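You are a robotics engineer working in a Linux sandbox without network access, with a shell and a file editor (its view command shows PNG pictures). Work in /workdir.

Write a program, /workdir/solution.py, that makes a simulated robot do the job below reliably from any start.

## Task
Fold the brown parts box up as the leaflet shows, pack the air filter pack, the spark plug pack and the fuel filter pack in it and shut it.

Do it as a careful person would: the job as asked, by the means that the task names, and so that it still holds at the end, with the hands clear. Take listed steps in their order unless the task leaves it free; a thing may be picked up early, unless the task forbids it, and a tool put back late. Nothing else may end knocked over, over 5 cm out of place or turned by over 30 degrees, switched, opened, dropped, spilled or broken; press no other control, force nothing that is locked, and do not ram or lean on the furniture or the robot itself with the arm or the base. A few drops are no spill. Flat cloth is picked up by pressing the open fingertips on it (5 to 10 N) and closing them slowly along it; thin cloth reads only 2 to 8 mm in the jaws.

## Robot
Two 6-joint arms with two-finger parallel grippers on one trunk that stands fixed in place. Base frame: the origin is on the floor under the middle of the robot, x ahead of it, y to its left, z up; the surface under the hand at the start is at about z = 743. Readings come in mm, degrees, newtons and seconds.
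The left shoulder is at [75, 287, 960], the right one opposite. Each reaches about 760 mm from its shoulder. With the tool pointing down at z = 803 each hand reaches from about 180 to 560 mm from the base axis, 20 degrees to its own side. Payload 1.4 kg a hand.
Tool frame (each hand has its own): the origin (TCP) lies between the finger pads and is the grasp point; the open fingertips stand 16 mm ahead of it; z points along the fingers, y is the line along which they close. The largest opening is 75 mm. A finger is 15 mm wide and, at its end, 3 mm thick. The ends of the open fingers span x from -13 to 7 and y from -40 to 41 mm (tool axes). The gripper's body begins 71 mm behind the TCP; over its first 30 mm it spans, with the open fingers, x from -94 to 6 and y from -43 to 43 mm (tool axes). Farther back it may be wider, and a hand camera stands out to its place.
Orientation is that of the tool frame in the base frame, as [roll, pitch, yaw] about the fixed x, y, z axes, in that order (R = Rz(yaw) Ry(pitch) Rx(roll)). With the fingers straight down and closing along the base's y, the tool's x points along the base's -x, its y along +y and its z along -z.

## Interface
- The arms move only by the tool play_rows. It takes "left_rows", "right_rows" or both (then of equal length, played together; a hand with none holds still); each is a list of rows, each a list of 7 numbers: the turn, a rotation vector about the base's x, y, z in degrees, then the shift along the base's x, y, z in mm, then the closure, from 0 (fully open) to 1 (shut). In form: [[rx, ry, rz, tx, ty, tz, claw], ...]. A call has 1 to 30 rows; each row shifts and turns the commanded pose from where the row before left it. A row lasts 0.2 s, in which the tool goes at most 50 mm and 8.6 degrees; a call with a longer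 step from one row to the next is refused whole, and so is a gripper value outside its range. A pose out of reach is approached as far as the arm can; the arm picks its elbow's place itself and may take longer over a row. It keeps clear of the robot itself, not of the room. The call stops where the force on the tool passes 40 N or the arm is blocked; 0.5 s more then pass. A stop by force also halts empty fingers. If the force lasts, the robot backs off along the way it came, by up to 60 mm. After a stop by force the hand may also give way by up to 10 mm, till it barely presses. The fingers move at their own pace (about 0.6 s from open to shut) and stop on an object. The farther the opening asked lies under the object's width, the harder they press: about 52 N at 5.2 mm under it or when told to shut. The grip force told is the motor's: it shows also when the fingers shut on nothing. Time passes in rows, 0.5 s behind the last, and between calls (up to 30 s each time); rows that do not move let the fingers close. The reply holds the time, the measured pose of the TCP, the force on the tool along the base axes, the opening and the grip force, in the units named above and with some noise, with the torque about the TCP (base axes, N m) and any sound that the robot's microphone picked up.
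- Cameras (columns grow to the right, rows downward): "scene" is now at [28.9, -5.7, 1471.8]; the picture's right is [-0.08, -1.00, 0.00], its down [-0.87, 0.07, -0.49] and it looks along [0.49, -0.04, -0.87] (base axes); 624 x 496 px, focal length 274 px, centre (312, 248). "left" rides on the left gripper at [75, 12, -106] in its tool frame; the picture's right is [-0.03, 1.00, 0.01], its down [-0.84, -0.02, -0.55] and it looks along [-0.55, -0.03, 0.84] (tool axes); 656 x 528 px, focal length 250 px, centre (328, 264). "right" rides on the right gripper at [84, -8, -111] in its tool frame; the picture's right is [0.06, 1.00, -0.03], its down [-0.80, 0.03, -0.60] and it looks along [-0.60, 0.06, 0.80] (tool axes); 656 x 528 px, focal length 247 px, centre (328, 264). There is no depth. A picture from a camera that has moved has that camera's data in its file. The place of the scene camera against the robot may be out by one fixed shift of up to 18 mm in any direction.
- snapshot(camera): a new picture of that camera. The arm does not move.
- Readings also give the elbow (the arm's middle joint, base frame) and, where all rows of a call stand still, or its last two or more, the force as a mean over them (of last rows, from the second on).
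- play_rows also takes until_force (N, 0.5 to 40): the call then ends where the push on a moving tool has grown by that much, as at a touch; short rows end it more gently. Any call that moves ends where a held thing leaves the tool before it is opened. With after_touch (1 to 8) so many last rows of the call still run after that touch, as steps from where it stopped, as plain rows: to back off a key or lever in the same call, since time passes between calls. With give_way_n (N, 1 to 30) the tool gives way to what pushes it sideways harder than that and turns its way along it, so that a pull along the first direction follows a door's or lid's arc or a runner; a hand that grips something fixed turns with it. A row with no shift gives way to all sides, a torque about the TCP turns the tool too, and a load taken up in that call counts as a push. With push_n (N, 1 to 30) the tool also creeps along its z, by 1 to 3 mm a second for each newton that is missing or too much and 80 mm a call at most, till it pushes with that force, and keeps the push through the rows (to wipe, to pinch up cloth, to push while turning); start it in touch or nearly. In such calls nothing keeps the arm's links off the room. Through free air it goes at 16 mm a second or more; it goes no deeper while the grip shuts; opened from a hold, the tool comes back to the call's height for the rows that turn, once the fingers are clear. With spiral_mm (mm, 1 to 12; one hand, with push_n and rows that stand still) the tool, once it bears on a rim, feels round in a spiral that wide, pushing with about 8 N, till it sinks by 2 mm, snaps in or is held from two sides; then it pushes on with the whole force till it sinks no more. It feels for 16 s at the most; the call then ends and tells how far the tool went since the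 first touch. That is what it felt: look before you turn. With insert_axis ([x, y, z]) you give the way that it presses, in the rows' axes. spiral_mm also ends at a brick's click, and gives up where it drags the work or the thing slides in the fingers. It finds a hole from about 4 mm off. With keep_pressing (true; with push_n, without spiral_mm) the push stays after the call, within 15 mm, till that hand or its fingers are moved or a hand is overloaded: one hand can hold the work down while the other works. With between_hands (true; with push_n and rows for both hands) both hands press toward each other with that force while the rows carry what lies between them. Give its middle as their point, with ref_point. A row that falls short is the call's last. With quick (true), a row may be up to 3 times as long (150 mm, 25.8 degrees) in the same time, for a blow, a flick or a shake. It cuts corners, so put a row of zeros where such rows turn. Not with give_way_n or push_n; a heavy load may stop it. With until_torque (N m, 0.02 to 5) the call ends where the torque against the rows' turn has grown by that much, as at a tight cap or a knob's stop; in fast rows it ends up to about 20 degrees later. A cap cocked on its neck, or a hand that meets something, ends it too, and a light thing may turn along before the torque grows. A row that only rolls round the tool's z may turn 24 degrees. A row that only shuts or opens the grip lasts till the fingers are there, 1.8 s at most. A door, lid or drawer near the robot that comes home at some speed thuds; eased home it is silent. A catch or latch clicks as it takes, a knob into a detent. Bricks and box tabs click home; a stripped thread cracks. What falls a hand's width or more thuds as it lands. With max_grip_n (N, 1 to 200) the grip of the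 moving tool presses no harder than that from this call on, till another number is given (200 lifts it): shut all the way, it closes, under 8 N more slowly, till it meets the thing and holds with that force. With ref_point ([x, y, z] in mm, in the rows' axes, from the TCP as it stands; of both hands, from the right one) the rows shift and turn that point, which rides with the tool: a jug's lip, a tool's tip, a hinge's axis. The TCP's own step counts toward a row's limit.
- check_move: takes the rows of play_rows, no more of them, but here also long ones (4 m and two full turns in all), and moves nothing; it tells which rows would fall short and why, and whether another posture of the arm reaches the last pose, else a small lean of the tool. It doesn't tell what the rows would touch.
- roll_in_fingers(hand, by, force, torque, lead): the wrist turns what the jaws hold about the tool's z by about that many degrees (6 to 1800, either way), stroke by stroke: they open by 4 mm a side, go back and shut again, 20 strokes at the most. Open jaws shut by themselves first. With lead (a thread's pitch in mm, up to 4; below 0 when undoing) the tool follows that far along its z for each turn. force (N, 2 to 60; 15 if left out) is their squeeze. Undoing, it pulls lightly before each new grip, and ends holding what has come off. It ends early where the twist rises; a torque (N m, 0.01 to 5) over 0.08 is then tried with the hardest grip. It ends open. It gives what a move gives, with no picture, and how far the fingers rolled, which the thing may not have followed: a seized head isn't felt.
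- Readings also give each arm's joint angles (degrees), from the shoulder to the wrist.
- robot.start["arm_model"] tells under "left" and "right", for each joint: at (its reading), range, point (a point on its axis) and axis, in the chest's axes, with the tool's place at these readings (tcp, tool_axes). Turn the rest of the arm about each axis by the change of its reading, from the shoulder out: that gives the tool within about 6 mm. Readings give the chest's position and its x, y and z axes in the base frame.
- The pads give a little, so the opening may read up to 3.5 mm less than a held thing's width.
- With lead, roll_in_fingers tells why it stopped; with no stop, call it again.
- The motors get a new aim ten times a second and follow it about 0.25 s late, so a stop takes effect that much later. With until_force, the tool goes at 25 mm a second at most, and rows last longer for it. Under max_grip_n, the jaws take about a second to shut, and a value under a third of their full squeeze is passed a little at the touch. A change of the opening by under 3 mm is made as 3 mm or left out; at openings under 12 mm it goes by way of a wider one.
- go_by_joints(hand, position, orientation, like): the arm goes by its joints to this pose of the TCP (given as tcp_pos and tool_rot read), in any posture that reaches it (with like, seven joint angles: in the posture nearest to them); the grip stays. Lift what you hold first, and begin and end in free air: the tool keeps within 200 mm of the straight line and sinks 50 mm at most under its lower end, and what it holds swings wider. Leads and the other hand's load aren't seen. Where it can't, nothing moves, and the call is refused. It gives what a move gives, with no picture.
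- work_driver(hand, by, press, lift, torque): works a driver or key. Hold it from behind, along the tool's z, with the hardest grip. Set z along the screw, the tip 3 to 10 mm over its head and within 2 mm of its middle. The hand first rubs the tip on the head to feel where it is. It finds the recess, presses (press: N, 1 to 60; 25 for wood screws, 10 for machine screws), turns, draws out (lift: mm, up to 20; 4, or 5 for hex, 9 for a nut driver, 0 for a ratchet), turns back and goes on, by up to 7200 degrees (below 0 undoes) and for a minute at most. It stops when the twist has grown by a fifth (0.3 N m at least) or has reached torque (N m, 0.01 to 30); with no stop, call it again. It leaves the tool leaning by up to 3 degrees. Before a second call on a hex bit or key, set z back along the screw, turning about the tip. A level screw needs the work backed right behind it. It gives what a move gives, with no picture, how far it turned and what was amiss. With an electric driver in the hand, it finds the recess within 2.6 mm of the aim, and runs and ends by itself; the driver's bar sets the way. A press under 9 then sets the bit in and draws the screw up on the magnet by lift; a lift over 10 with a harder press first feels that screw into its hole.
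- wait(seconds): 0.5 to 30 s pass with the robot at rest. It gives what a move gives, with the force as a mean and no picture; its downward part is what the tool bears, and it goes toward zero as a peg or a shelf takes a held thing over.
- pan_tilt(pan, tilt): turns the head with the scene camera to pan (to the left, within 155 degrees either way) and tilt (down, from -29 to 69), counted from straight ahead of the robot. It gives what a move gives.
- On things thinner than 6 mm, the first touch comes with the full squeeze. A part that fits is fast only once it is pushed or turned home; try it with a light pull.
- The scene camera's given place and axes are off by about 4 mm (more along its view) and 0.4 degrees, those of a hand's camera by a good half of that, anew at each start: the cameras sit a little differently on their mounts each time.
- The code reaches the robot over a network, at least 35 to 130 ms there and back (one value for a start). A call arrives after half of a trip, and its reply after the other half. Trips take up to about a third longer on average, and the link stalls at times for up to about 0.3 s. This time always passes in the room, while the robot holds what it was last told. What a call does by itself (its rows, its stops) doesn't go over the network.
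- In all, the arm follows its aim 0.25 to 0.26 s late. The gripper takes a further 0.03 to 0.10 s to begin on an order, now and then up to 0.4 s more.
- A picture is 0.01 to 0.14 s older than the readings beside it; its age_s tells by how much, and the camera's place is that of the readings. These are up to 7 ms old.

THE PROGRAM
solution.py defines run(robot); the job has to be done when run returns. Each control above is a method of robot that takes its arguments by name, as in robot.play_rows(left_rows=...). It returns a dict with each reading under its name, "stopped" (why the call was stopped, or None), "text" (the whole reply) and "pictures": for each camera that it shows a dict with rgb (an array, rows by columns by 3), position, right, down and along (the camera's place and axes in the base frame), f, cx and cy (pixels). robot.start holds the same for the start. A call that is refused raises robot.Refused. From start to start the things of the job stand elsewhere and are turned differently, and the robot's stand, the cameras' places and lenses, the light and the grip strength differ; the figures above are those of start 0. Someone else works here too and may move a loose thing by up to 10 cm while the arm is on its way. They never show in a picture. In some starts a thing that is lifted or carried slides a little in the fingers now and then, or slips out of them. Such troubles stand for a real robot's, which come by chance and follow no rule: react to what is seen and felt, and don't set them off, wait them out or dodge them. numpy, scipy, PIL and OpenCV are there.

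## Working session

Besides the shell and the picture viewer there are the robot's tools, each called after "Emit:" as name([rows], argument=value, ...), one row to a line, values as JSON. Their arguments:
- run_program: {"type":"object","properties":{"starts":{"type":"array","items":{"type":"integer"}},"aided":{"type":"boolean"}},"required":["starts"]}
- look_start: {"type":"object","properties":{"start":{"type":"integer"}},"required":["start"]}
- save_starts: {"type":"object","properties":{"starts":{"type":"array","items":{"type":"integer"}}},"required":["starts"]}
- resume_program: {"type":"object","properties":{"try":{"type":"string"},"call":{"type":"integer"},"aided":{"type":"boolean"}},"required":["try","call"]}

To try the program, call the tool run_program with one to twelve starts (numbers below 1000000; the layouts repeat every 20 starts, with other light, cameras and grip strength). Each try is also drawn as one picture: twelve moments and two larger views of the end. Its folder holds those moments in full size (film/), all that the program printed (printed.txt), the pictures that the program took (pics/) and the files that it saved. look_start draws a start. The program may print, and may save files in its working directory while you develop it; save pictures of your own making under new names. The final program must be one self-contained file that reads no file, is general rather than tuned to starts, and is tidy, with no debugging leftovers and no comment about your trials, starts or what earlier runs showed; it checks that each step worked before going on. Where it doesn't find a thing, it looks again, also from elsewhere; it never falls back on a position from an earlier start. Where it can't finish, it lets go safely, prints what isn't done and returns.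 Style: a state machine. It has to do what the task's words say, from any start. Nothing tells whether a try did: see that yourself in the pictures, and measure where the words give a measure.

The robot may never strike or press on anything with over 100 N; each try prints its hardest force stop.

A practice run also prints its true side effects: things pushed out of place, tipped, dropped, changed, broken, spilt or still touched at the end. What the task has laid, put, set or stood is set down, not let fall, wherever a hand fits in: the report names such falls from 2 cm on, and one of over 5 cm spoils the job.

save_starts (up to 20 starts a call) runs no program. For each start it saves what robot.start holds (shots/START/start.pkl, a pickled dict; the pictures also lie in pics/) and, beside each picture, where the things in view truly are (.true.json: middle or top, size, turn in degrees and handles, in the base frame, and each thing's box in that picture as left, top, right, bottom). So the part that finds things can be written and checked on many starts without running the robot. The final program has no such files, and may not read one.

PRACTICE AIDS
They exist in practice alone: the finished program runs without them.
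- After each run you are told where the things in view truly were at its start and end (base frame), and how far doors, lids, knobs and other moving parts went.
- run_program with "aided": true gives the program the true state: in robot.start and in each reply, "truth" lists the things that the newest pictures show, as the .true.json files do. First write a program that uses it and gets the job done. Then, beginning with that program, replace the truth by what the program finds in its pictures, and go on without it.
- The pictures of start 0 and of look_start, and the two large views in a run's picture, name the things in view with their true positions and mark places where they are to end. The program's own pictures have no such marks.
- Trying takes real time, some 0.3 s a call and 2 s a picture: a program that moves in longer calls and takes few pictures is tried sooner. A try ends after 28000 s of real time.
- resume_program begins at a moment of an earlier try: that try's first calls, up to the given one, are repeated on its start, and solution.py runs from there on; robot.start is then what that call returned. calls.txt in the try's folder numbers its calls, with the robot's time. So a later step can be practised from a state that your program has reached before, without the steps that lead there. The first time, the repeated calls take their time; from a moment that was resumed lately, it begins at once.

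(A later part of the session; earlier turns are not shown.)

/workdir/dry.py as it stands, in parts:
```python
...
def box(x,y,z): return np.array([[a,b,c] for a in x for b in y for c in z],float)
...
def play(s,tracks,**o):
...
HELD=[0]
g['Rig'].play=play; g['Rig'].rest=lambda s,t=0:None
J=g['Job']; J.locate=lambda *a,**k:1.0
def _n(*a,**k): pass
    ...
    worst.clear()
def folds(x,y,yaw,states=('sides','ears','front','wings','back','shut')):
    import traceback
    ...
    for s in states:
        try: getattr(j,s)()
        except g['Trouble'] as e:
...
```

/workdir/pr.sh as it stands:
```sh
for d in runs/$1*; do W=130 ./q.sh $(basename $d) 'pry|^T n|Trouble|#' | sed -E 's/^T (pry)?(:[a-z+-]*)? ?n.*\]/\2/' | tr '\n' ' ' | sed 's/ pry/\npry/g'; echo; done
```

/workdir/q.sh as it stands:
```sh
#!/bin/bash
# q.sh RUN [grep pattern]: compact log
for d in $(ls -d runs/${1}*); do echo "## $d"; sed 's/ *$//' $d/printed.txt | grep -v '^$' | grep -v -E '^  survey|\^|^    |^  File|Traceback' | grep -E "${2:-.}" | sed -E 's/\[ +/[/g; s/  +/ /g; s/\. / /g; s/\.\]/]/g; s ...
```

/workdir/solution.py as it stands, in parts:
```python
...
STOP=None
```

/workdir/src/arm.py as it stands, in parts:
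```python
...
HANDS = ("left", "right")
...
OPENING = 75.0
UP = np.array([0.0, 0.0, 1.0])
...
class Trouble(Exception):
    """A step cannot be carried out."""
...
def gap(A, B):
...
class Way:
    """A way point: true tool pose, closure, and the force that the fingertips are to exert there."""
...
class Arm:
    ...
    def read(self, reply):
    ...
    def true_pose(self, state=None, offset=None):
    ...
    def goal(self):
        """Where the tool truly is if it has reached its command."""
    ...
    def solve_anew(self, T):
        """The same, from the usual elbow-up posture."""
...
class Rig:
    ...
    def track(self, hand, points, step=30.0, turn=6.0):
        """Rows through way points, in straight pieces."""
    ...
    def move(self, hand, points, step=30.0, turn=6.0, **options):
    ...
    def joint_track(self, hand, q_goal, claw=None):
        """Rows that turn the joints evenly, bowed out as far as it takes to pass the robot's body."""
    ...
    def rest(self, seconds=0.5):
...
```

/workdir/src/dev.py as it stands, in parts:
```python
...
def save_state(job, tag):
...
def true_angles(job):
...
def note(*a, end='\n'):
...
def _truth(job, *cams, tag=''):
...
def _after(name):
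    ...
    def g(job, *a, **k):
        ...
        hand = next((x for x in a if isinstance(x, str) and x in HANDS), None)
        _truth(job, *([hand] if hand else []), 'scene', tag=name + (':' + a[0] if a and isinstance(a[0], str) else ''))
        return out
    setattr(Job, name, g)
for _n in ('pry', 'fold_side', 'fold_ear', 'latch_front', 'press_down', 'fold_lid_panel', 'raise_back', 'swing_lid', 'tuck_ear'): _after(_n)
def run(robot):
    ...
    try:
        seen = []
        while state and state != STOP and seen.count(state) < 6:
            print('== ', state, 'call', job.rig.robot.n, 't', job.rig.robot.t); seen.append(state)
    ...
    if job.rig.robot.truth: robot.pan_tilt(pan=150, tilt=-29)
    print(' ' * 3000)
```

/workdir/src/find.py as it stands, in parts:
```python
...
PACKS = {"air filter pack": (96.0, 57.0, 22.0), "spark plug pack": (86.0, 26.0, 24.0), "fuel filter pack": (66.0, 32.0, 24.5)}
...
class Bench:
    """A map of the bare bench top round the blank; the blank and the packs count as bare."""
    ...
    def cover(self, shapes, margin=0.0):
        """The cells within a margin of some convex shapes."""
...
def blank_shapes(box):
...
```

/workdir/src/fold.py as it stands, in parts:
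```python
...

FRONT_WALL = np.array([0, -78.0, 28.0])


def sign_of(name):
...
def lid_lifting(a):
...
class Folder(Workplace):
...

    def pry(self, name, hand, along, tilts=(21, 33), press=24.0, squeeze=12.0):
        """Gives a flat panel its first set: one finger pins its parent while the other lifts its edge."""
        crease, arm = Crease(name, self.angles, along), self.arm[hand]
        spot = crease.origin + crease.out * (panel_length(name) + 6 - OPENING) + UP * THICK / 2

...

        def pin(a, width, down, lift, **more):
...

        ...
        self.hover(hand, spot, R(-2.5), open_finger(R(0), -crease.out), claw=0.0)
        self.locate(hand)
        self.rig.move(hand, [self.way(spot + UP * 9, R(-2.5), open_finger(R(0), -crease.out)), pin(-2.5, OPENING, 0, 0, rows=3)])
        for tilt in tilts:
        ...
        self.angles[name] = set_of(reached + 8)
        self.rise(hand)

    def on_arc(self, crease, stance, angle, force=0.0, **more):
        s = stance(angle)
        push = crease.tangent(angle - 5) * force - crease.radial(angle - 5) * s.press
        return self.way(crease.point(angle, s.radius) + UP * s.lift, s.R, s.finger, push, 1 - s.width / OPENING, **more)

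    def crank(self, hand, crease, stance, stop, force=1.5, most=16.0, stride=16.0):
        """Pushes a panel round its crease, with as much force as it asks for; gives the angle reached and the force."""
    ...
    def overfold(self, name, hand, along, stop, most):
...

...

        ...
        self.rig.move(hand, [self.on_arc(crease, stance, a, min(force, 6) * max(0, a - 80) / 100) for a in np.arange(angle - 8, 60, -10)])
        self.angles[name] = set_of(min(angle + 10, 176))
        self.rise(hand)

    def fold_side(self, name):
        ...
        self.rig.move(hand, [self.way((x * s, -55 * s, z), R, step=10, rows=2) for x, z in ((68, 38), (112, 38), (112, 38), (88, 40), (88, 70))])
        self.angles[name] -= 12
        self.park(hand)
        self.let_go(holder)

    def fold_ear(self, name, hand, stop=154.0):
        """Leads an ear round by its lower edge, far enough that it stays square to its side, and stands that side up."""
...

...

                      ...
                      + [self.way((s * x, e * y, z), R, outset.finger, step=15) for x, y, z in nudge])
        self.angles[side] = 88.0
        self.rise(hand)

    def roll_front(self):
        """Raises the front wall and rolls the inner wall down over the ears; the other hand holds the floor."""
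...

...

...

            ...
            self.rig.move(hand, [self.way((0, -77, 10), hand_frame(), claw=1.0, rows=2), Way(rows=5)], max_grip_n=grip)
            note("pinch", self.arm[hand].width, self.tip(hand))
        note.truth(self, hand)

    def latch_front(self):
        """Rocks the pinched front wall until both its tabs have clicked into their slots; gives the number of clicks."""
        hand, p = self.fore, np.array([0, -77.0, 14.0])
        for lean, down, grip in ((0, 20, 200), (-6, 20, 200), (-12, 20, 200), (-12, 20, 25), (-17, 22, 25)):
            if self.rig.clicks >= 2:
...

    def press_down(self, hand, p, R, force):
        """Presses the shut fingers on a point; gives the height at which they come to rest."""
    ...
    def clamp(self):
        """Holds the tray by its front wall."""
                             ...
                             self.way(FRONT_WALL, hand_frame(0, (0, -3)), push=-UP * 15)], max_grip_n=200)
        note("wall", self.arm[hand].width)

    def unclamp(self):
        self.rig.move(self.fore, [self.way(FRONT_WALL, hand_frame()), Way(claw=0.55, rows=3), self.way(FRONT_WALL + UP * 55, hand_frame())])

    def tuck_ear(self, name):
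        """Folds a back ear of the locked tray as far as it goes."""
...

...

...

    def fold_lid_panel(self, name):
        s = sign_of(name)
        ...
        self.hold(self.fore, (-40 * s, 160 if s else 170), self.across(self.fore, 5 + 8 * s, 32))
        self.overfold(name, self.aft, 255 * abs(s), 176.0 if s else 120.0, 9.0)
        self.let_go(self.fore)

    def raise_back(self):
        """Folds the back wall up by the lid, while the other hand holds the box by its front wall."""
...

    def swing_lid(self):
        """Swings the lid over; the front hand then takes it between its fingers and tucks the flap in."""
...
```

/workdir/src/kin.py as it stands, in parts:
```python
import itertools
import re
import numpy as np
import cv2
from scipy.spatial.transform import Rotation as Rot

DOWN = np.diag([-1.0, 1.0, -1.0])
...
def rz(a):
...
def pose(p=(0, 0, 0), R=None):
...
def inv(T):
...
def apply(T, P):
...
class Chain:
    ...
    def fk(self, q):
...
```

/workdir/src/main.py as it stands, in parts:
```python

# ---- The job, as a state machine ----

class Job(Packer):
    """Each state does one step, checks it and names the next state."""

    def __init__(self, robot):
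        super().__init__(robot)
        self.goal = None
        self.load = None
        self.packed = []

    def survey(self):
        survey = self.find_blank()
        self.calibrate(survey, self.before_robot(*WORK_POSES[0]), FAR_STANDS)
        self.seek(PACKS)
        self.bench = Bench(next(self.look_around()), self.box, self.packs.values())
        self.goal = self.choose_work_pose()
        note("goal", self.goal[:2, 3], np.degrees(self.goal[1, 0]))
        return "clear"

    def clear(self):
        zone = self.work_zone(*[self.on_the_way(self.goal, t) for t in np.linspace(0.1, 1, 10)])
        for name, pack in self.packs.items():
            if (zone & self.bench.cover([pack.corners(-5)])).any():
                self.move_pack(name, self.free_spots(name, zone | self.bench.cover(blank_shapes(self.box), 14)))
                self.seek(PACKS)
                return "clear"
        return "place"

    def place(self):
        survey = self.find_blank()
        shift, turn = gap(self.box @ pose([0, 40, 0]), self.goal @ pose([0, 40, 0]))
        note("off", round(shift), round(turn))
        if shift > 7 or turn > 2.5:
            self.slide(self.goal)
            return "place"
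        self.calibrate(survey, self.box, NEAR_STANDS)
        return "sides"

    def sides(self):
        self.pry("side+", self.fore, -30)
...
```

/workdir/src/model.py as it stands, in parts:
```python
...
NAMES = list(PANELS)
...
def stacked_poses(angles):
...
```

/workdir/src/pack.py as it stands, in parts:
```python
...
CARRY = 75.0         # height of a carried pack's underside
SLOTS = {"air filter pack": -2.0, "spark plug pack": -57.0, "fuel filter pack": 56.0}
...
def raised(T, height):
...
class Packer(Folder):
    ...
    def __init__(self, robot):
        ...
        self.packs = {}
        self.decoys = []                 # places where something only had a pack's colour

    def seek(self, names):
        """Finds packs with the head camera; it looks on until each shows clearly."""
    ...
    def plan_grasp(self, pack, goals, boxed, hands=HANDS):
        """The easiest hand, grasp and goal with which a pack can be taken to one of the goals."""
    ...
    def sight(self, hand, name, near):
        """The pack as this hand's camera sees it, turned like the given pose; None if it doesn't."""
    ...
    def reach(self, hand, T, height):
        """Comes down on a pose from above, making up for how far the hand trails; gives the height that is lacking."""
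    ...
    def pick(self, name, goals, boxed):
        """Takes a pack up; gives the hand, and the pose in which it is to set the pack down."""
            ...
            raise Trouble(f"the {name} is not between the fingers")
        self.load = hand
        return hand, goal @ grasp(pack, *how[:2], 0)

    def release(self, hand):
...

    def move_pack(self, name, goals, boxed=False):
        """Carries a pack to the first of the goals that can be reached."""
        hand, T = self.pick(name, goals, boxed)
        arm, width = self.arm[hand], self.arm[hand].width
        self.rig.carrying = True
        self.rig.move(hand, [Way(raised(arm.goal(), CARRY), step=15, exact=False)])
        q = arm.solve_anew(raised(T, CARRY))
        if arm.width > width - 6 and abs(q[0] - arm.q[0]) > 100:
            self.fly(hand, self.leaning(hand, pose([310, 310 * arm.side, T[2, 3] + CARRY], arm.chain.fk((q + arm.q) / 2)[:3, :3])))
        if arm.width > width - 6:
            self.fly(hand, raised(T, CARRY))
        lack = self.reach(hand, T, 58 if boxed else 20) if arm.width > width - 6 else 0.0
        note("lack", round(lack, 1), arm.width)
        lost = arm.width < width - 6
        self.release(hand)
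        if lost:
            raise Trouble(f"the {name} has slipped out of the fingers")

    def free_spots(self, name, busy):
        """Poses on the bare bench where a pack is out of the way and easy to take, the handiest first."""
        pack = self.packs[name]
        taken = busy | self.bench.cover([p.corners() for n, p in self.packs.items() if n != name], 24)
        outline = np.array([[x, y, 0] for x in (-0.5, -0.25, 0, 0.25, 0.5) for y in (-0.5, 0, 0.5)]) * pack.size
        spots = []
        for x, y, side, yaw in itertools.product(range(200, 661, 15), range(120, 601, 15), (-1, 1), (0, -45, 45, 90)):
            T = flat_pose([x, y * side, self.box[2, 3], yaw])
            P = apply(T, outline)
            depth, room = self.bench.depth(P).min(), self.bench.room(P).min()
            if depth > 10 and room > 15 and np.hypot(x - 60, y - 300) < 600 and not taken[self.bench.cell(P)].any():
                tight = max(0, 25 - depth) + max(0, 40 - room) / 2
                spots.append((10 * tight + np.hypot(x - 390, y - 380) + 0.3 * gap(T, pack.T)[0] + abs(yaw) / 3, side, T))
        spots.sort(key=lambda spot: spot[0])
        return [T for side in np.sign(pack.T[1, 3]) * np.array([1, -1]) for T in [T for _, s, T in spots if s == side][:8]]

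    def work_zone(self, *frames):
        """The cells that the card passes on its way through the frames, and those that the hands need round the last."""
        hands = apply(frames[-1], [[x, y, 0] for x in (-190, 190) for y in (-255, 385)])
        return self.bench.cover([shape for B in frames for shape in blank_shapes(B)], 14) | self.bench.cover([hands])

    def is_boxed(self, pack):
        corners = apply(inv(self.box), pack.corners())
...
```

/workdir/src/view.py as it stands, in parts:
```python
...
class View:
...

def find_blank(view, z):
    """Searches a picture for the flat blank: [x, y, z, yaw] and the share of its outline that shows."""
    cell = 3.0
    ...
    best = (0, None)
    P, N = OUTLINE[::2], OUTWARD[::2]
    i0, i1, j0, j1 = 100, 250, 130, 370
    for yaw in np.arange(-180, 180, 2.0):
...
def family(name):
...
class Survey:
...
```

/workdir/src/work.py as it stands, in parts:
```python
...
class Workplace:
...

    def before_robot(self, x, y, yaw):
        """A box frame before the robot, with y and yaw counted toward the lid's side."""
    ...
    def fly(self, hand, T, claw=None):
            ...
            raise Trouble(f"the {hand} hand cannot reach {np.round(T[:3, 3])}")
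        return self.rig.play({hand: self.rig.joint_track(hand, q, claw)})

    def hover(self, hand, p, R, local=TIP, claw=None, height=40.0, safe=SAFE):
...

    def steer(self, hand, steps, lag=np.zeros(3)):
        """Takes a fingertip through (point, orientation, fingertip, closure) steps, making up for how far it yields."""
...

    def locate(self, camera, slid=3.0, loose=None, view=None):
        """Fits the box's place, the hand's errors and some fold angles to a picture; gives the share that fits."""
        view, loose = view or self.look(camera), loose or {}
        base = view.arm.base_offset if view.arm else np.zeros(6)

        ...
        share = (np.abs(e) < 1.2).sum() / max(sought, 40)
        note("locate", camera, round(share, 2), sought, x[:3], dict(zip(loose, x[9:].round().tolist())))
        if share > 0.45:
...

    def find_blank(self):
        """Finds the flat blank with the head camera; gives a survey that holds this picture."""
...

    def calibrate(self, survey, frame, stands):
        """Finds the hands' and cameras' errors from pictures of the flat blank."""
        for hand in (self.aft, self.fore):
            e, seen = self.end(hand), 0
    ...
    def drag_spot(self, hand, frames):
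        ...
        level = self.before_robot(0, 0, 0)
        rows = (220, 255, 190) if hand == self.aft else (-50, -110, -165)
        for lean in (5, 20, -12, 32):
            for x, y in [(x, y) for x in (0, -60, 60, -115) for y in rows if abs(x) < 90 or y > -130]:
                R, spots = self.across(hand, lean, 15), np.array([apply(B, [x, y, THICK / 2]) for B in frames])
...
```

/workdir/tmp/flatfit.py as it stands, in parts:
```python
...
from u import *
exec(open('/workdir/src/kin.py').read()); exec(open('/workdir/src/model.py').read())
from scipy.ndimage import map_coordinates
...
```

Emit:
resume_program(try="056_start8", call=151, aided=true)

```text
start 8: the program ran to its end; ended at 347 s after 81 calls; force stops 0; side effects: none; picture: runs/057_start8/film.png
truly, at the start (base frame, mm): brown parts box middle [339.0, 13.0, 736.0], turned 162.0 degrees; air filter pack middle [488.0, 267.0, 745.0], turned -165.0 degrees; brown parts box inside top [338.0, 11.0, 737.0], turned 162.0 degrees; spark plug pack middle [465.0, -252.0, 747.0], turned 88.0 degrees; fuel filter pack middle [428.0, -394.0, 747.0], turned -31.0 degrees; brown parts box right side middle [222.0, 51.0, 736.0], turned to 0.0 degrees (shut 90.0, open 0.0); brown parts box right front ear middle [256.0, 154.0, 736.0], turned to -0.0 degrees (shut 90.0, open 0.0); brown parts box right back ear middle [188.0, -51.0, 736.0], turned to 0.0 degrees (shut 90.0, open 0.0); brown parts box lid middle [272.0, -188.0, 736.0], turned to 0.0 degrees (shut 90.0, open 0.0); brown parts box left lid wing middle [378.0, -226.0, 736.0], turned to 0.0 degrees (shut 90.0, open 0.0); brown parts box front wall middle [373.0, 116.0, 736.0], turned to -0.0 degrees (shut 90.0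, open 0.0); brown parts box back wall middle [305.0, -90.0, 736.0], turned to -0.0 degrees (shut 90.0, open 0.0); brown parts box lid flap middle [242.0, -281.0, 736.0], turned to 0.0 degrees (shut 90.0, open 0.0); brown parts box wall top middle [382.0, 144.0, 736.0], turned to -0.0 degrees (shut 90.0, open 0.0); brown parts box inner wall middle [391.0, 172.0, 736.0], turned to -0.0 degrees (shut 90.0, open 0.0); brown parts box left back ear middle [422.0, -128.0, 736.0], turned to 0.0 degrees (shut 90.0, open 0.0)
truly, at the end (base frame, mm): brown parts box middle [388.0, 107.0, 736.0], turned 177.0 degrees; air filter pack middle [301.0, 401.0, 745.0], turned 180.0 degrees; brown parts box inside top [388.0, 105.0, 738.0], turned 177.0 degrees; brown parts box right lid wing middle [266.0, -102.0, 738.0], turned to 6.8 degrees (shut 90.0, open 0.0); brown parts box lid middle [378.0, -104.0, 736.0], turned to 0.0 degrees (shut 90.0, open 0.0); brown parts box lid flap middle [374.0, -201.0, 743.0], turned to 19.7 degrees (shut 90.0, open 0.0); brown parts box right back ear middle [261.0, 5.0, 741.0], turned to 0.0 degrees (shut 90.0, open 0.0); brown parts box back wall middle [383.0, -1.0, 736.0], turned to -0.0 degrees (shut 90.0, open 0.0); brown parts box left lid wing middle [489.0, -113.0, 743.0], turned to 19.0 degrees (shut 90.0, open 0.0); brown parts box right side middle [266.0, 113.0, 741.0], turned to 10.3 degrees (shut 90.0, open 0.0); brown parts box left back ear middle [506.0, -6.0, 741.0], turned to 0.0 degrees (shut 90.0, open 0.0); brown parts box right front ear middle [271.0, 220.0, 741.0], turned to 0.0 degrees (shut 90.0, open 0.0); brown parts box inner wall middle [396.0, 274.0, 738.0], turned to 3.2 degrees (shut 90.0, open 0.0);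 brown parts box wall top middle [395.0, 245.0, 736.0], turned to 1.4 degrees (shut 90.0, open 0.0); brown parts box front wall middle [394.0, 215.0, 736.0], turned to -0.0 degrees (shut 90.0, open 0.0); brown parts box left side middle [511.0, 101.0, 741.0], turned to 11.5 degrees (shut 90.0, open 0.0)
truly, parts that move: brown parts box right side turns from 90 (shut) to 0 (open) degrees: 0 at the start, 0 to 13.2 on the way, 10.3 at the end; brown parts box right front ear turns from 90 (shut) to 0 (open) degrees: -0 at the start, -0 to -0 on the way, 0 at the end; brown parts box right back ear turns from 90 (shut) to 0 (open) degrees: 0 at the start, 0 to 0 on the way, 0 at the end; brown parts box lid turns from 90 (shut) to 0 (open) degrees: 0 at the start, -0.1 to 0.1 on the way, 0 at the end; brown parts box left lid wing turns from 90 (shut) to 0 (open) degrees: 0 at the start, 0 to 44.4 on the way, 19 at the end; brown parts box front wall turns from 90 (shut) to 0 (open) degrees: -0 at the start, -0.1 to 0.1 on the way, -0 at the end; brown parts box back wall turns from 90 (shut) to 0 (open) degrees: -0 at the start, -0.1 to 0.1 on the way, -0 at the end; brown parts box lid flap turns from 90 (shut) to 0 (open) degrees: 0 at the start, 0 to 46 on the way, 19.7 at the end
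```

```bash
cd /workdir && ./pr.sh 057
```

```text
## runs/057_start8 
pry 66.0 60.4 35 [-0.5 -1.2 -3.9] :side+ side+=12 
pry 70.0 55.1 40 [-1.2 0.7 1.4] :side- side-=10 
pry 66.8 61.3 37 [-0.8 -1.9 -0.1] :inner inner=3 rim=1 
pry 69.8 62.7 46 [-0.3 -1.2 0.7] :flap flap=20 
pry 67.7 61.4 41 [-1.3 -1.2 -2.8] :wing+ wing+=19 
pry 69.5 56.6 44 [-1.1 -1.7 -0.1] :wing- 
```

```bash
cd /workdir; cat > tmp/meas.py <<'E'
from lib import *
import sys,time,os
from multiprocessing import Pool
def f(run):
  out=[]
  for i,v in enumerate(views(run)):
    r=v.r; A=r['true']
    if ':' not in r['tag'] or r['tag'].split(':')[1] not in NAMES or not v.arm: continue
    n=r['tag'].split(':')[1]
    if n not in A: continue
    r['box']=align(v,r['box'],r['angles'])[0]; T=inv(v.camera())@r['box']
    angs=np.arange(-45 if 'ear' in n else 0,40 if 'pry' in r['tag'] else 121,3.); t=time.time()
    ch=[{**r['angles'],n:a} for a in angs]
    e=np.array([edge_evidence(v,T@stacked_poses(c),family(n)[:1 if 'fold' in r['tag'] else 9]) for c in ch])
    sc=-100*region_costs(v,r['box'],ch)
    out.append((r['tag'],A[n]+A.get('rim',0)*(n=='inner'),angs[sc.argmax()],angs[e.argmax()],angs[(sc+0.15*e).argmax()]))
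  return out
runs=[os.path.basename(d) for a in sys.argv[1:] for d in sorted(glob.glob(f'/workdir/runs/{a}*'))]
R=[x for o in Pool(4).map(f,runs) for x in o]
for tag in sorted({r[0] for r in R}): print(tag,*['%.0f>%.0f,%.0f,%.0f'%r[1:] for r in R if r[0]==tag],sep='  ')
E
nproc; cd tmp; time python3 meas.py 055 056 057
```

```text
2
fold_ear:bear+  87>75,84,84  90>90,93,90  88>69,3,87
fold_ear:bear-  88>84,90,87  89>87,87,87  89>84,90,87
fold_ear:fear+  85>36,81,81  86>78,90,84  84>78,87,84
fold_ear:fear-  89>87,87,87  88>78,87,84  86>84,87,84
pry:flap  24>33,24,33  26>27,27,27  7>30,9,21  10>27,0,27  20>24,6,24
pry:inner  9>0,3,3  0>0,0,0  14>9,9,9  0>9,6,9  4>9,9,9  0>12,0,9  5>12,9,12  5>9,12,12
pry:side+  12>30,15,21  9>0,15,15  6>27,9,9  5>21,6,9  4>0,6,0  12>0,15,0
pry:side-  19>9,18,18  19>27,27,27  12>27,27,27  1>9,12,9  0>15,12,15  10>15,15,15
pry:wing+  24>27,24,27  16>12,21,18  12>27,24,27  14>27,18,27  19>27,15,27
pry:wing-  18>15,6,9  26>36,24,36  0>27,15,27  7>12,27,12  7>12,30,12
real	0m6.906s
user	0m11.748s
sys	0m0.872s
```

```bash
cd /workdir && cp -r src src_bak055 && python3 - <<'E'
def sub(s,a,b,n=1):
    assert s.count(a)>=1,a
    return s.replace(a,b)
def cut(s,a,b,new):
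    i=s.index(a); j=s.index(b,i) if b else len(s); return s[:i]+new+s[j:]

# ---- view
p='src/view.py'; s=open(p).read()
s=sub(s,'''def find_blank(view, z):
    """Searches a picture for the flat blank: [x, y, z, yaw] and the share of its outline that shows."""''','''def find_blank(view, z, angles):
    """Searches a picture for the panels that lie flat: [x, y, z, yaw] and the share of their outline that shows."""''')
s=sub(s,'''    P, N = OUTLINE[::2], OUTWARD[::2]
    i0''','''    flat = place(stacked_poses(angles), EDGE_OWNER[_free], OUTLINE)[:, 2] < 6
    P, N = OUTLINE[flat][::2], OUTWARD[flat][::2]
    i0''')
open(p,'w').write(s)

# ---- work
p='src/work.py'; s=open(p).read()
s=sub(s,'''        return self.rig.play({hand: self.rig.joint_track(hand, q, claw)})
''','''        if not self.rig.play({hand: self.rig.joint_track(hand, q, claw)}) and self.rig.stopped:
            raise Trouble(f"the {hand} hand was stopped on its way: {self.rig.stopped}")
''')
s=cut(s,'    def find_blank(self):','    def calibrate','''    def sight_box(self, hand, slid=3.0, loose=None):
        """Makes sure of the box's place just before a hand works on it."""
        view = self.look(hand)
        if self.locate(view, slid, loose) < 0.55 and self.locate(view, 8.0, loose) < 0.35:
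            raise Trouble("the box is not where it was")

    def judge(self, view, ranges):
        """The fold angles, out of a range for each of some panels, that fit a picture best."""
        choices = [dict(zip(ranges, angles)) for angles in itertools.product(*ranges.values())]
        shapes = [{**self.angles, **choice} for choice in choices]
        to_camera, panels = inv(view.camera()) @ self.box, [NAMES.index(name) for name in ranges]
        edges = np.array([edge_evidence(view, to_camera @ stacked_poses(shape), panels) for shape in shapes])
        best = choices[np.argmax(0.15 * edges - 100 * region_costs(view, self.box, shapes))]
        note("judge", view.name, best)
        return best

    def confirm(self, hand, name):
        """Looks, if need be a second time from elsewhere, whether a panel has stayed where it was folded to."""
        for again in (False, True):
            if again:
                self.rise(hand, SAFE + 60)
            view = self.look(hand)
            self.locate(view)
            seen = self.judge(view, {name: range(-45 * ("ear" in name), 121, 5)})[name]
            if seen > self.angles[name] - 25:
                return
        self.angles[name] = seen
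        raise Trouble(f"the panel {name} stands at only {seen} degrees")

    def find_box(self):
        """Finds the box with the head camera; gives the picture."""
        for view in self.look_around():
            found, share = find_blank(view, self.box[2, 3], self.angles)
            note("blank", found, share)
            if share > 0.25:
                known = self.box
                self.set_box(found)
                if self.bench is None and Survey(self.arm, found, self.scene_fix).add(view) or self.bench and self.locate(view, 7.0) > 0.45:
                    return view
                self.set_box(self.place_of(known))
        raise Trouble("the box is not to be seen")

''')
s=sub(s,'''    def calibrate(self, survey, frame, stands):
        """Finds the hands' and cameras' errors from pictures of the flat blank."""
''','''    def calibrate(self, view, frame, stands):
        """Finds the hands' and cameras' errors from pictures of the flat blank, beginning with the head camera's."""
        survey = Survey(self.arm, self.place_of(self.box), self.scene_fix)
        survey.add(view)
''')
s=sub(s,'''    def before_robot(self''','''    @staticmethod
    def place_of(box):
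        return np.r_[box[:3, 3], np.degrees(np.arctan2(-box[0, 1], box[1, 1]))]

    def before_robot(self''')
s=sub(s,'def locate(self, camera, slid=3.0, loose=None, view=None):','def locate(self, view, slid=3.0, loose=None):')
s=sub(s,'        view, loose = view or self.look(camera), loose or {}\n','        loose = loose or {}\n')
s=sub(s,'note("locate", camera,','note("locate", view.name,')
s=sub(s,'''    def steer(self''','''    def withdraw(self, hand):
        """Lets go of whatever the hand presses or pinches and takes it clear."""
        arm = self.arm[hand]
        if self.tip(hand)[2] < SAFE + 60:
            pinching = arm.width > OPENING * (1 - arm.claw) + 1.5
            claw = max(0.0, 1 - (arm.width + 20) / OPENING) if pinching else None
            self.rig.move(hand, [Way(arm.true_pose(), exact=False), Way(claw=claw), Way(rows=3)], max_grip_n=200)
            self.let_go(hand)
        self.park(hand)

    def steer(self''')
s=sub(s,'''        rows = (220, 255, 190) if hand == self.aft else (-50, -110, -165)
        for lean in (5, 20, -12, 32):
            for x, y in [(x, y) for x in (0, -60, 60, -115) for y in rows if abs(x) < 90 or y > -130]:''','''        rows = (220, 255, 190) if hand == self.aft else (-45, -110, -165)
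        places = [(x, y) for x in (0, -60, 60, -115) for y in rows if abs(x) < 90 or y > -130]
        for lean in (5, 20, -12, 32):
            for x, y in places[:1] if any(self.angles.values()) else places:''')
open(p,'w').write(s)

# ---- fold
p='src/fold.py'; s=open(p).read()
s=cut(s,'    def pry(self','        crease, arm =','''    def pry(self, name, hand, along, tilt=36.0):
        """Gives a flat panel its first set: one finger pins its parent while the other lifts its edge, briskly, before it creeps off."""
''')
s=cut(s,'        self.locate(hand)\n        self.rig.move(hand, [self.way(spot + UP * 9','    def on_arc','''        self.sight_box(hand)
        self.rig.move(hand, [self.way(spot + UP * 9, R(-2.5), open_finger(R(0), -crease.out)), pin(-2.5, OPENING, 0, 0, rows=3)])
        for _ in range(3):
            self.rig.move(hand, [pin(-2.5, OPENING, PIN - 8, -10, rows=3)])
            self.rig.move(hand, [pin(-2.5, OPENING - 8, PIN, -6, claw=22 / OPENING), pin(-2.5, OPENING - 8, PIN, -6, rows=6)], max_grip_n=20)
            width = arm.width
            steps = [pin(a, width - a ** 2 / 200, PIN, min(a, 5.0), exact=False) for a in np.linspace(0, tilt, 6)]
            self.rig.play({hand: [self.rig.track(hand, [step])[-1] for step in steps]})
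            reached = crease.polar(self.tip(hand, open_finger(R(0), crease.out, arm.width)))[0]
            held = arm.width > 55.5 or width < 62
            note("pry", width, arm.width, round(reached), self.tip(hand, open_finger(R(0), -crease.out, arm.width)) - spot)
            note.truth(self, hand)
            self.rig.move(hand, steps[-2:0:-1] + [pin(5, OPENING, PIN, 0, claw=0.0), pin(5, OPENING, PIN, 0, rows=2)])
            if held:
                break
        self.rig.move(hand, [pin(5, OPENING, 0, 0)], max_grip_n=200)
        self.angles[name] = set_of(min(reached, 50) - 9 * (name == "inner"))
        self.rise(hand)

''')
s=sub(s,'FRONT_WALL = np.array([0, -78.0, 28.0])\n','FRONT_WALL = np.array([0, -78.0, 28.0])\nPIN = 27.0           # force with which a finger pins the card\n')
s=s.replace('self.locate(hand','self.sight_box(hand')
s=sub(s,'''        self.angles[name] = set_of(min(angle + 10, 176))
        self.rise(hand)
''','''        self.rise(hand)
        if force < 1:
            self.angles[name] = 0.0
            raise Trouble(f"the finger has missed the panel {name}")
        self.angles[name] = set_of(min(angle + 10, 176))
''')
s=sub(s,'''        self.angles[name] -= 12
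        self.park(hand)''','''        self.angles[name] -= 12
        self.rise(hand)
        self.confirm(hand, name)
        self.park(hand)''')
s=sub(s,'''        self.angles[side] = 88.0
        self.rise(hand)
''','''        self.angles[side] = 86.0
        self.rise(hand)
        self.confirm(hand, name)
''')
s=sub(s,'''            note("pinch", self.arm[hand].width, self.tip(hand))
        note.truth(self, hand)
''','''            note("pinch", self.arm[hand].width, self.tip(hand))
        note.truth(self, hand)
        if self.arm[hand].width < 4:
            self.angles["inner"] = 0.0
            raise Trouble("the finger has missed the front wall")
        self.angles.update(dict.fromkeys(("front", "rim", "inner", "fear+", "fear-", "side+", "side-"), 90.0))
''')
s=sub(s,'''slots; gives the number of clicks."""''','''slots."""''')
s=sub(s,'''        self.rise(hand)
        return self.rig.clicks
''','''        self.rise(hand)
''')
s=sub(s,'''        note("wall", self.arm[hand].width)
''','''        note("wall", self.arm[hand].width)
        if not 4 < self.arm[hand].width < 14:
            raise Trouble("the front wall is not between the fingers")
''')
s=cut(s,'    def tuck_ear','    def fold_lid_panel','')
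s=sub(s,'''176.0 if s else 120.0, 9.0)
''','''176.0 if s else 120.0, 9.0)
        self.confirm(self.aft, name)
''')
s=cut(s,'    def raise_back','    def swing_lid','''    def lift_lid(self):
        """Gives the back wall its first set by lifting the lid at its flap."""
        hand, back = self.aft, Crease("back", {})
        grasp = Crease("flap", {}).point(self.angles["flap"], 24, 0)

        def carried(a, lean=None, **more):
            return self.way(back.point(a, 206.5, 0), hand_frame(0, (0, min(a, 12) if lean is None else lean)), np.array([0, 0, 24.0]), **more)

        self.hover(hand, grasp, hand_frame(), claw=0.25)
        self.rig.move(hand, [self.way((*grasp[:2], 8), hand_frame()), carried(0, claw=1.0, rows=4), Way(rows=9)], max_grip_n=15)
        note("flap", self.arm[hand].width)
        self.rig.move(hand, [carried(a) for a in range(4, 53, 4)])
        held = self.arm[hand].width > 1
        note("flap", self.arm[hand].width)
        note.truth(self, self.fore)
        self.rig.move(hand, [carried(a) for a in range(46, 19, -6)] + [carried(18, 0), carried(18, 0, claw=0.6, rows=3)])
        self.rig.move(hand, [self.way((0, 255, 155), hand_frame())], max_grip_n=200)
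        if not held:
            raise Trouble("the flap has slipped out of the fingers")
        self.angles["back"] = 18.0

    def raise_back(self):
        """Folds the back wall up with a finger under the lid, and leaves that finger there."""
        hand, back, lid, R = self.aft, Crease("back", {}), Crease("lid", {"back": 90}), lid_lifting(0).R
        self.fly(hand, self.leaning(hand, self.way((0, 330, 150), R).T), 1.0)
        self.rig.move(hand, [self.way((0, 310, 8), R, exact=False), self.on_arc(back, lid_lifting, 2, rows=3)])
        self.crank(hand, back, lid_lifting, 95, 0.5, 5.0, 6.0)
        _, force = self.crank(hand, lid, lid_closing, max(24, self.angles["lid"] + 10), 1.5, 6.0, 7.0)
        note.truth(self, self.fore)
        self.rig.move(hand, [self.on_arc(back, lid_lifting, a) for a in (90, 80, 70, 60)])
        self.angles.update(back=52.0, lid=max(12.0, self.angles["lid"]))

''')
open(p,'w').write(s)

# ---- pack
p='src/pack.py'; s=open(p).read()
s=sub(s,'''        self.decoys = []  ''','''        self.load = None                 # the hand that holds a pack, and the pose in which it took it
        self.decoys = []  ''')
s=sub(s,'        self.load = hand\n','        self.load = hand, T\n')
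s=cut(s,'    def move_pack','    def free_spots','''    def move_pack(self, name, goals, boxed=False):
        """Carries a pack to the first of the goals that can be reached; gives the pack as the hand then sees it."""
        hand, T = self.pick(name, goals, boxed)
        arm, width = self.arm[hand], self.arm[hand].width

        def check_hold():
            if arm.width < width - 6:
                self.load = None
                raise Trouble(f"the {name} has slipped out of the fingers")

        self.rig.carrying = True
        self.rig.move(hand, [Way(raised(arm.goal(), CARRY), step=15, exact=False)])
        check_hold()
        q = arm.solve_anew(raised(T, CARRY))
        if abs(q[0] - arm.q[0]) > 100:
            self.fly(hand, self.leaning(hand, pose([310, 310 * arm.side, T[2, 3] + CARRY], arm.chain.fk((q + arm.q) / 2)[:3, :3])))
        self.fly(hand, raised(T, CARRY))
        check_hold()
        lack = self.reach(hand, T, 58 if boxed else 20)
        note("lack", round(lack, 1), arm.width)
        check_hold()
        if lack > 14:
            raise Trouble(f"the {name} has come down on something")
        self.release(hand)
        self.rig.rest()
        return self.sight(hand, name, T @ pose(R=DOWN))

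    def put_back(self):
        """Returns a pack that is still in the fingers to where it was taken."""
        (hand, T), self.load = self.load, None
        if self.arm[hand].width > 12:
            self.rise(hand, CARRY + 15)
            self.fly(hand, raised(T, CARRY))
            self.reach(hand, T, 20)
        self.release(hand)

''')
s=cut(s,'    def is_boxed',None,'''    def is_boxed(self, name, pack):
        """Whether a pack lies low in the tray, clear of the wings, the flap and the other packs' places."""
        corners = apply(inv(self.box), pack.corners())
        return bool((np.abs(corners - [0, 3, 0]) < (86, 70, 40)).all()) and abs(corners[:, 0].mean() - SLOTS[name]) < 12

    def box_pack(self, name):
        """Lays a pack lengthwise in its third of the tray, by way of a better place if it lies awkwardly."""
        slot = pose(apply(self.box, [SLOTS[name], 0, 1]), self.box[:3, :3] @ rz(90) @ self.flip)
        if self.plan_grasp(self.packs[name], [slot], True) is None:
            self.move_pack(name, self.free_spots(name, self.work_zone(self.box)))
            self.seek([name])
        pack = self.move_pack(name, [slot], True)
        if pack is None or not self.is_boxed(name, pack):
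            raise Trouble(f"the {name} is not seen to lie in its place in the box")
''')
open(p,'w').write(s)

open('src/main.py','w').write('''

# ---- The job, as a state machine ----

STATES = {"survey": "finding the box and the packs", "clear": "making room", "place": "laying the box ready",
          "sides": "folding the sides up", "ears": "folding the ears in", "front": "rolling the front wall over",
          "lock": "locking its tabs", "pack": "packing", "wings": "folding the wings and the flap",
          "back": "folding the back wall up", "shut": "shutting the lid", "press": "pressing the lid home"}
MOST_FAILURES = 5
MOST_VISITS = 14


class Job(Packer):
    """Each state does what is left of one step, checks it and names the next state."""

    def __init__(self, robot):
        super().__init__(robot)
        self.goal = None
        self.packed = []
        self.visits = Counter()

    def unfolded(self, *names):
        return [name for name in names if self.angles[name] < (50 if name[:4] in ("side", "flap") else 70)]

    def astray(self):
        return gap(self.box @ pose([0, 40, 0]), self.goal @ pose([0, 40, 0]))

    def survey(self):
        self.bench = None
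        self.calibrate(self.find_box(), self.before_robot(*WORK_POSES[0]), FAR_STANDS)
        self.seek(PACKS)
        self.bench = Bench(next(self.look_around()), self.box, self.packs.values())
        self.goal = self.choose_work_pose()
        note("goal", self.goal[:2, 3], np.degrees(self.goal[1, 0]))
        return "clear"

    def clear(self):
        zone = self.work_zone(*[self.on_the_way(self.goal, t) for t in np.linspace(0.1, 1, 10)])
        for name, pack in self.packs.items():
            if name not in self.packed and (zone & self.bench.cover([pack.corners(-5)])).any():
                self.move_pack(name, self.free_spots(name, zone | self.bench.cover(blank_shapes(self.box), 14)))
                self.seek(self.loose_packs())
                return "clear"
        return "place"

    def place(self):
        view = self.find_box()
        shift, turn = self.astray()
        note("off", round(shift), round(turn))
        if shift > 6 + self.visits["place"] or turn > 2.5:
            self.slide(self.goal)
            return "place"
        if not any(self.angles.values()):
            self.calibrate(view, self.box, NEAR_STANDS)
        return "sides"

    def sides(self):
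        for name in self.unfolded("side+", "side-"):
            if self.angles[name] < 10:
                self.pry(name, self.fore, -25 - 5 * sign_of(name))
        for name in self.unfolded("side+", "side-"):
            self.fold_side(name)
        return "sides" if self.unfolded("side+", "side-") else "ears"

    def ears(self):
        for hand, ear, stop in ((self.aft, "bear", 162.0), (self.fore, "fear", 154.0)):
            names, holder = self.unfolded(ear + "-", ear + "+"), self.other(hand)
            if names:
                if hand == self.fore and self.angles["inner"] == 0:
                    self.pry("inner", hand, -25, 39.0)
                self.park(hand)
                self.hold(holder, (0, 70 * self.end(holder)), self.across(holder, 5, 32), 22.0)
                for name in names:
                    self.fold_ear(name, hand, stop)
                self.park(hand)
                self.let_go(holder)
                return "ears"
        return "front" if self.unfolded("front") else "lock"

    def hold_floor(self):
        self.park(self.fore)
        self.hold(self.aft, (0, 40), self.across(self.aft, 5, 32), 24.0)

    def front(self):
        if self.angles["inner"] == 0:
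            self.pry("inner", self.fore, -25, 34.0)
        self.hold_floor()
        self.rig.clicks = 0
        self.roll_front()
        self.latch_front()
        self.withdraw(self.aft)
        return "lock"

    def lock(self):
        rim, R = np.array([0, -76.5, 55.0]), self.across(self.fore)
        self.hover(self.fore, rim, R, claw=1.0)
        self.sight_box(self.fore, 7.0)
        if self.press_down(self.fore, rim, R, 28.0) < 30:
            raise Trouble("the finger has not met the top of the front wall")
        if self.rig.clicks < 2 and self.visits["lock"] < 3:
            self.hold_floor()
            self.clamp()
            self.latch_front()
            self.withdraw(self.aft)
            return "lock"
        self.rise(self.fore)
        self.confirm(self.fore, "front")
        return "pack"

    def loose_packs(self):
        return [name for name in PACKS if name not in self.packed]

    def pack(self):
        for name in self.loose_packs():
            self.seek([name])
            if not self.is_boxed(name, self.packs[name]):
                self.box_pack(name)
            self.packed.append(name)
        return "wings"

    def wings(self):
        self.park(*HANDS)
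        names = self.unfolded("wing+", "wing-", "flap")
        for name in names:
            if self.angles[name] < 10:
                self.pry(name, self.aft, 235 * abs(sign_of(name)), 32.0)
        for name in names:
            self.fold_lid_panel(name)
        return "wings" if names else "back"

    def back(self):
        self.clamp()
        if self.angles["back"] < 10:
            self.lift_lid()
        self.raise_back()
        self.unclamp()
        self.confirm(self.fore, "back")
        return "shut"

    def shut(self):
        self.swing_lid()
        self.park(self.aft)
        self.judge_lid()
        return "press" if self.angles["back"] + self.angles["lid"] > 155 else "back"

    def press(self):
        top = np.array([0, -60.0, 54.0])
        self.inspect()
        self.hover(self.fore, top, hand_frame(), claw=1.0, height=60)
        self.press_down(self.fore, top, hand_frame(), 3.0 + 2 * self.visits["press"])
        self.inspect()
        if self.angles["back"] + self.angles["lid"] < 177:
            raise Trouble("the lid does not stay down")
        self.park(*HANDS)
        return "done"

    def judge_lid(self):
        """Reads from the head camera how the back wall and the lid stand."""
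        self.park(*HANDS, safe=230)
        self.angles.update(self.judge(next(self.look_around()), {"back": (*range(0, 80, 8), 88), "lid": range(0, 91, 10)}))

    def inspect(self):
        """Measures the nearly shut lid from beside the box."""
        self.hover(self.fore, np.array([-70, -190, 70.0]), hand_frame(75, (0, 35)), claw=0.0, height=20)
        self.rig.rest()
        view = self.look(self.fore)
        self.locate(view, 12.0, {"lid": 5})
        if self.locate(view, 3.0, {"lid": 5, "back": 1.5}) < 0.45:
            raise Trouble("the box does not look shut")

    # Trouble

    def stand_clear(self):
        """Sets down what is carried, lets go and takes both hands clear, as far as that goes."""
        for step in ([self.put_back] if self.load else []) + [partial(self.withdraw, hand) for hand in (self.aft, self.fore)]:
            try:
                step()
            except (Trouble, self.rig.robot.Refused) as trouble:
                print(f"While letting go: {trouble}")
        self.rig.carrying = False

    def take_stock(self, state):
        """Looks at how things stand after a failure; gives the state from which to go on."""
        if state == "survey":
            return state
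        if state in ("back", "shut", "press"):
            self.judge_lid()
            return "press" if self.angles["back"] + self.angles["lid"] > 155 else "back"
        self.find_box()
        shift, turn = self.astray()
        if state in ("clear", "place") or (shift > 25 or turn > 7) and not self.packed:
            self.seek(PACKS)
            return "clear"
        return state


def run(robot):
    job, state, failures, failed = Job(robot), "survey", Counter(), False
    while state != "done":
        if failures[state] >= MOST_FAILURES or job.visits[state] >= MOST_VISITS:
            job.stand_clear()
            print("Not done:", ", ".join(list(STATES.values())[list(STATES).index(state):]) + ".")
            return
        try:
            if failed:
                state, failed = job.take_stock(state), False
            job.visits[state] += 1
            state = getattr(job, state)()
        except (Trouble, robot.Refused) as trouble:
            print(f"Trouble in {STATES[state]}: {trouble}")
            failures[state] += 1
            failed = True
            job.stand_clear()
    print("The box is folded, packed and shut.")
''')
p='src/kin.py'; s=open(p).read(); s=sub(s,'import re\n','import re\nfrom collections import Counter\nfrom functools import partial\n\n'); open(p,'w').write(s)
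p='src/dev.py'; s=open(p).read()
s=sub(s,"'swing_lid', 'tuck_ear')","'swing_lid', 'inspect')")
s=cut(s,'    try:\n        seen = []',"    print(' ' * 3000)",'''    failures, failed = Counter(), False
    if not hasattr(job, 'visits'): job.visits = Counter()
    try:
        while state not in (None, 'done', STOP) and failures[state] < 3 and job.visits[state] < 8:
            try:
                if failed: state, failed = job.take_stock(state), False
                print('== ', state, 'call', job.rig.robot.n, 't', job.rig.robot.t); job.visits[state] += 1
                state = getattr(job, state)()
                _truth(job, tag='end'); save_state(job, state)
            except (Trouble, robot.Refused) as e:
                print('!! Trouble', state, job.rig.robot.n, e, *[f.name for f in traceback.extract_tb(e.__traceback__)][2:]); failures[state] += 1; failed = True
                job.stand_clear(); _truth(job, tag='clear'); save_state(job, 'trouble')
    except Exception: traceback.print_exc(file=sys.stdout); save_state(job, 'error')
    print('FINAL', state, ' '.join('%s=%.0f' % kv for kv in true_angles(job).items()))
''')
s=sub(s,"        _truth(job, *([hand] if hand else []), 'scene', tag","        _truth(job, 'scene', tag")
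open(p,'w').write(s)
p='dry.py'; s=open(p).read()
s=sub(s,"J.locate=lambda *a,**k:1.0","J.locate=J.look=J.confirm=lambda *a,**k:1.0; J.judge_lid=lambda s:s.park('left','right',safe=230)")
s=sub(s,"('sides','ears','front','wings','back','shut')","('sides','ears','ears','front','lock','wings','wings','back','shut','press')")
s=sub(s,"        try: getattr(j,s)()","        HELD[0]=8.7*(s in('front','back','lock')); j.visits['lock']=3\n        try: getattr(j,s)()")
s=sub(s,"def _n(","_cr=J.crank; J.crank=lambda *a,**k:(_cr(*a,**k)[0],2.)\ndef _n(")
open(p,'w').write(s)
E
python3 build.py final && python3 dry.py 390 -85 0
```

```text
['press:1843']
latch_front:1425<front:1780 left body right body 4; right body left body 5;
latch_front:1426<front:1780 right body left body 6; left body right body 8;
fly:1038<hover:1044<overfold:1335<fold_lid_panel:1453 left joint margin 1;
```

```bash
cd /workdir && python3 - <<'E'
p='src/main.py'; s=open(p).read()
s=s.replace("        self.swing_lid()\n        self.park(self.aft)\n","        self.swing_lid()\n"); open(p,'w').write(s)
E
python3 build.py
```

```text
(no output)
```

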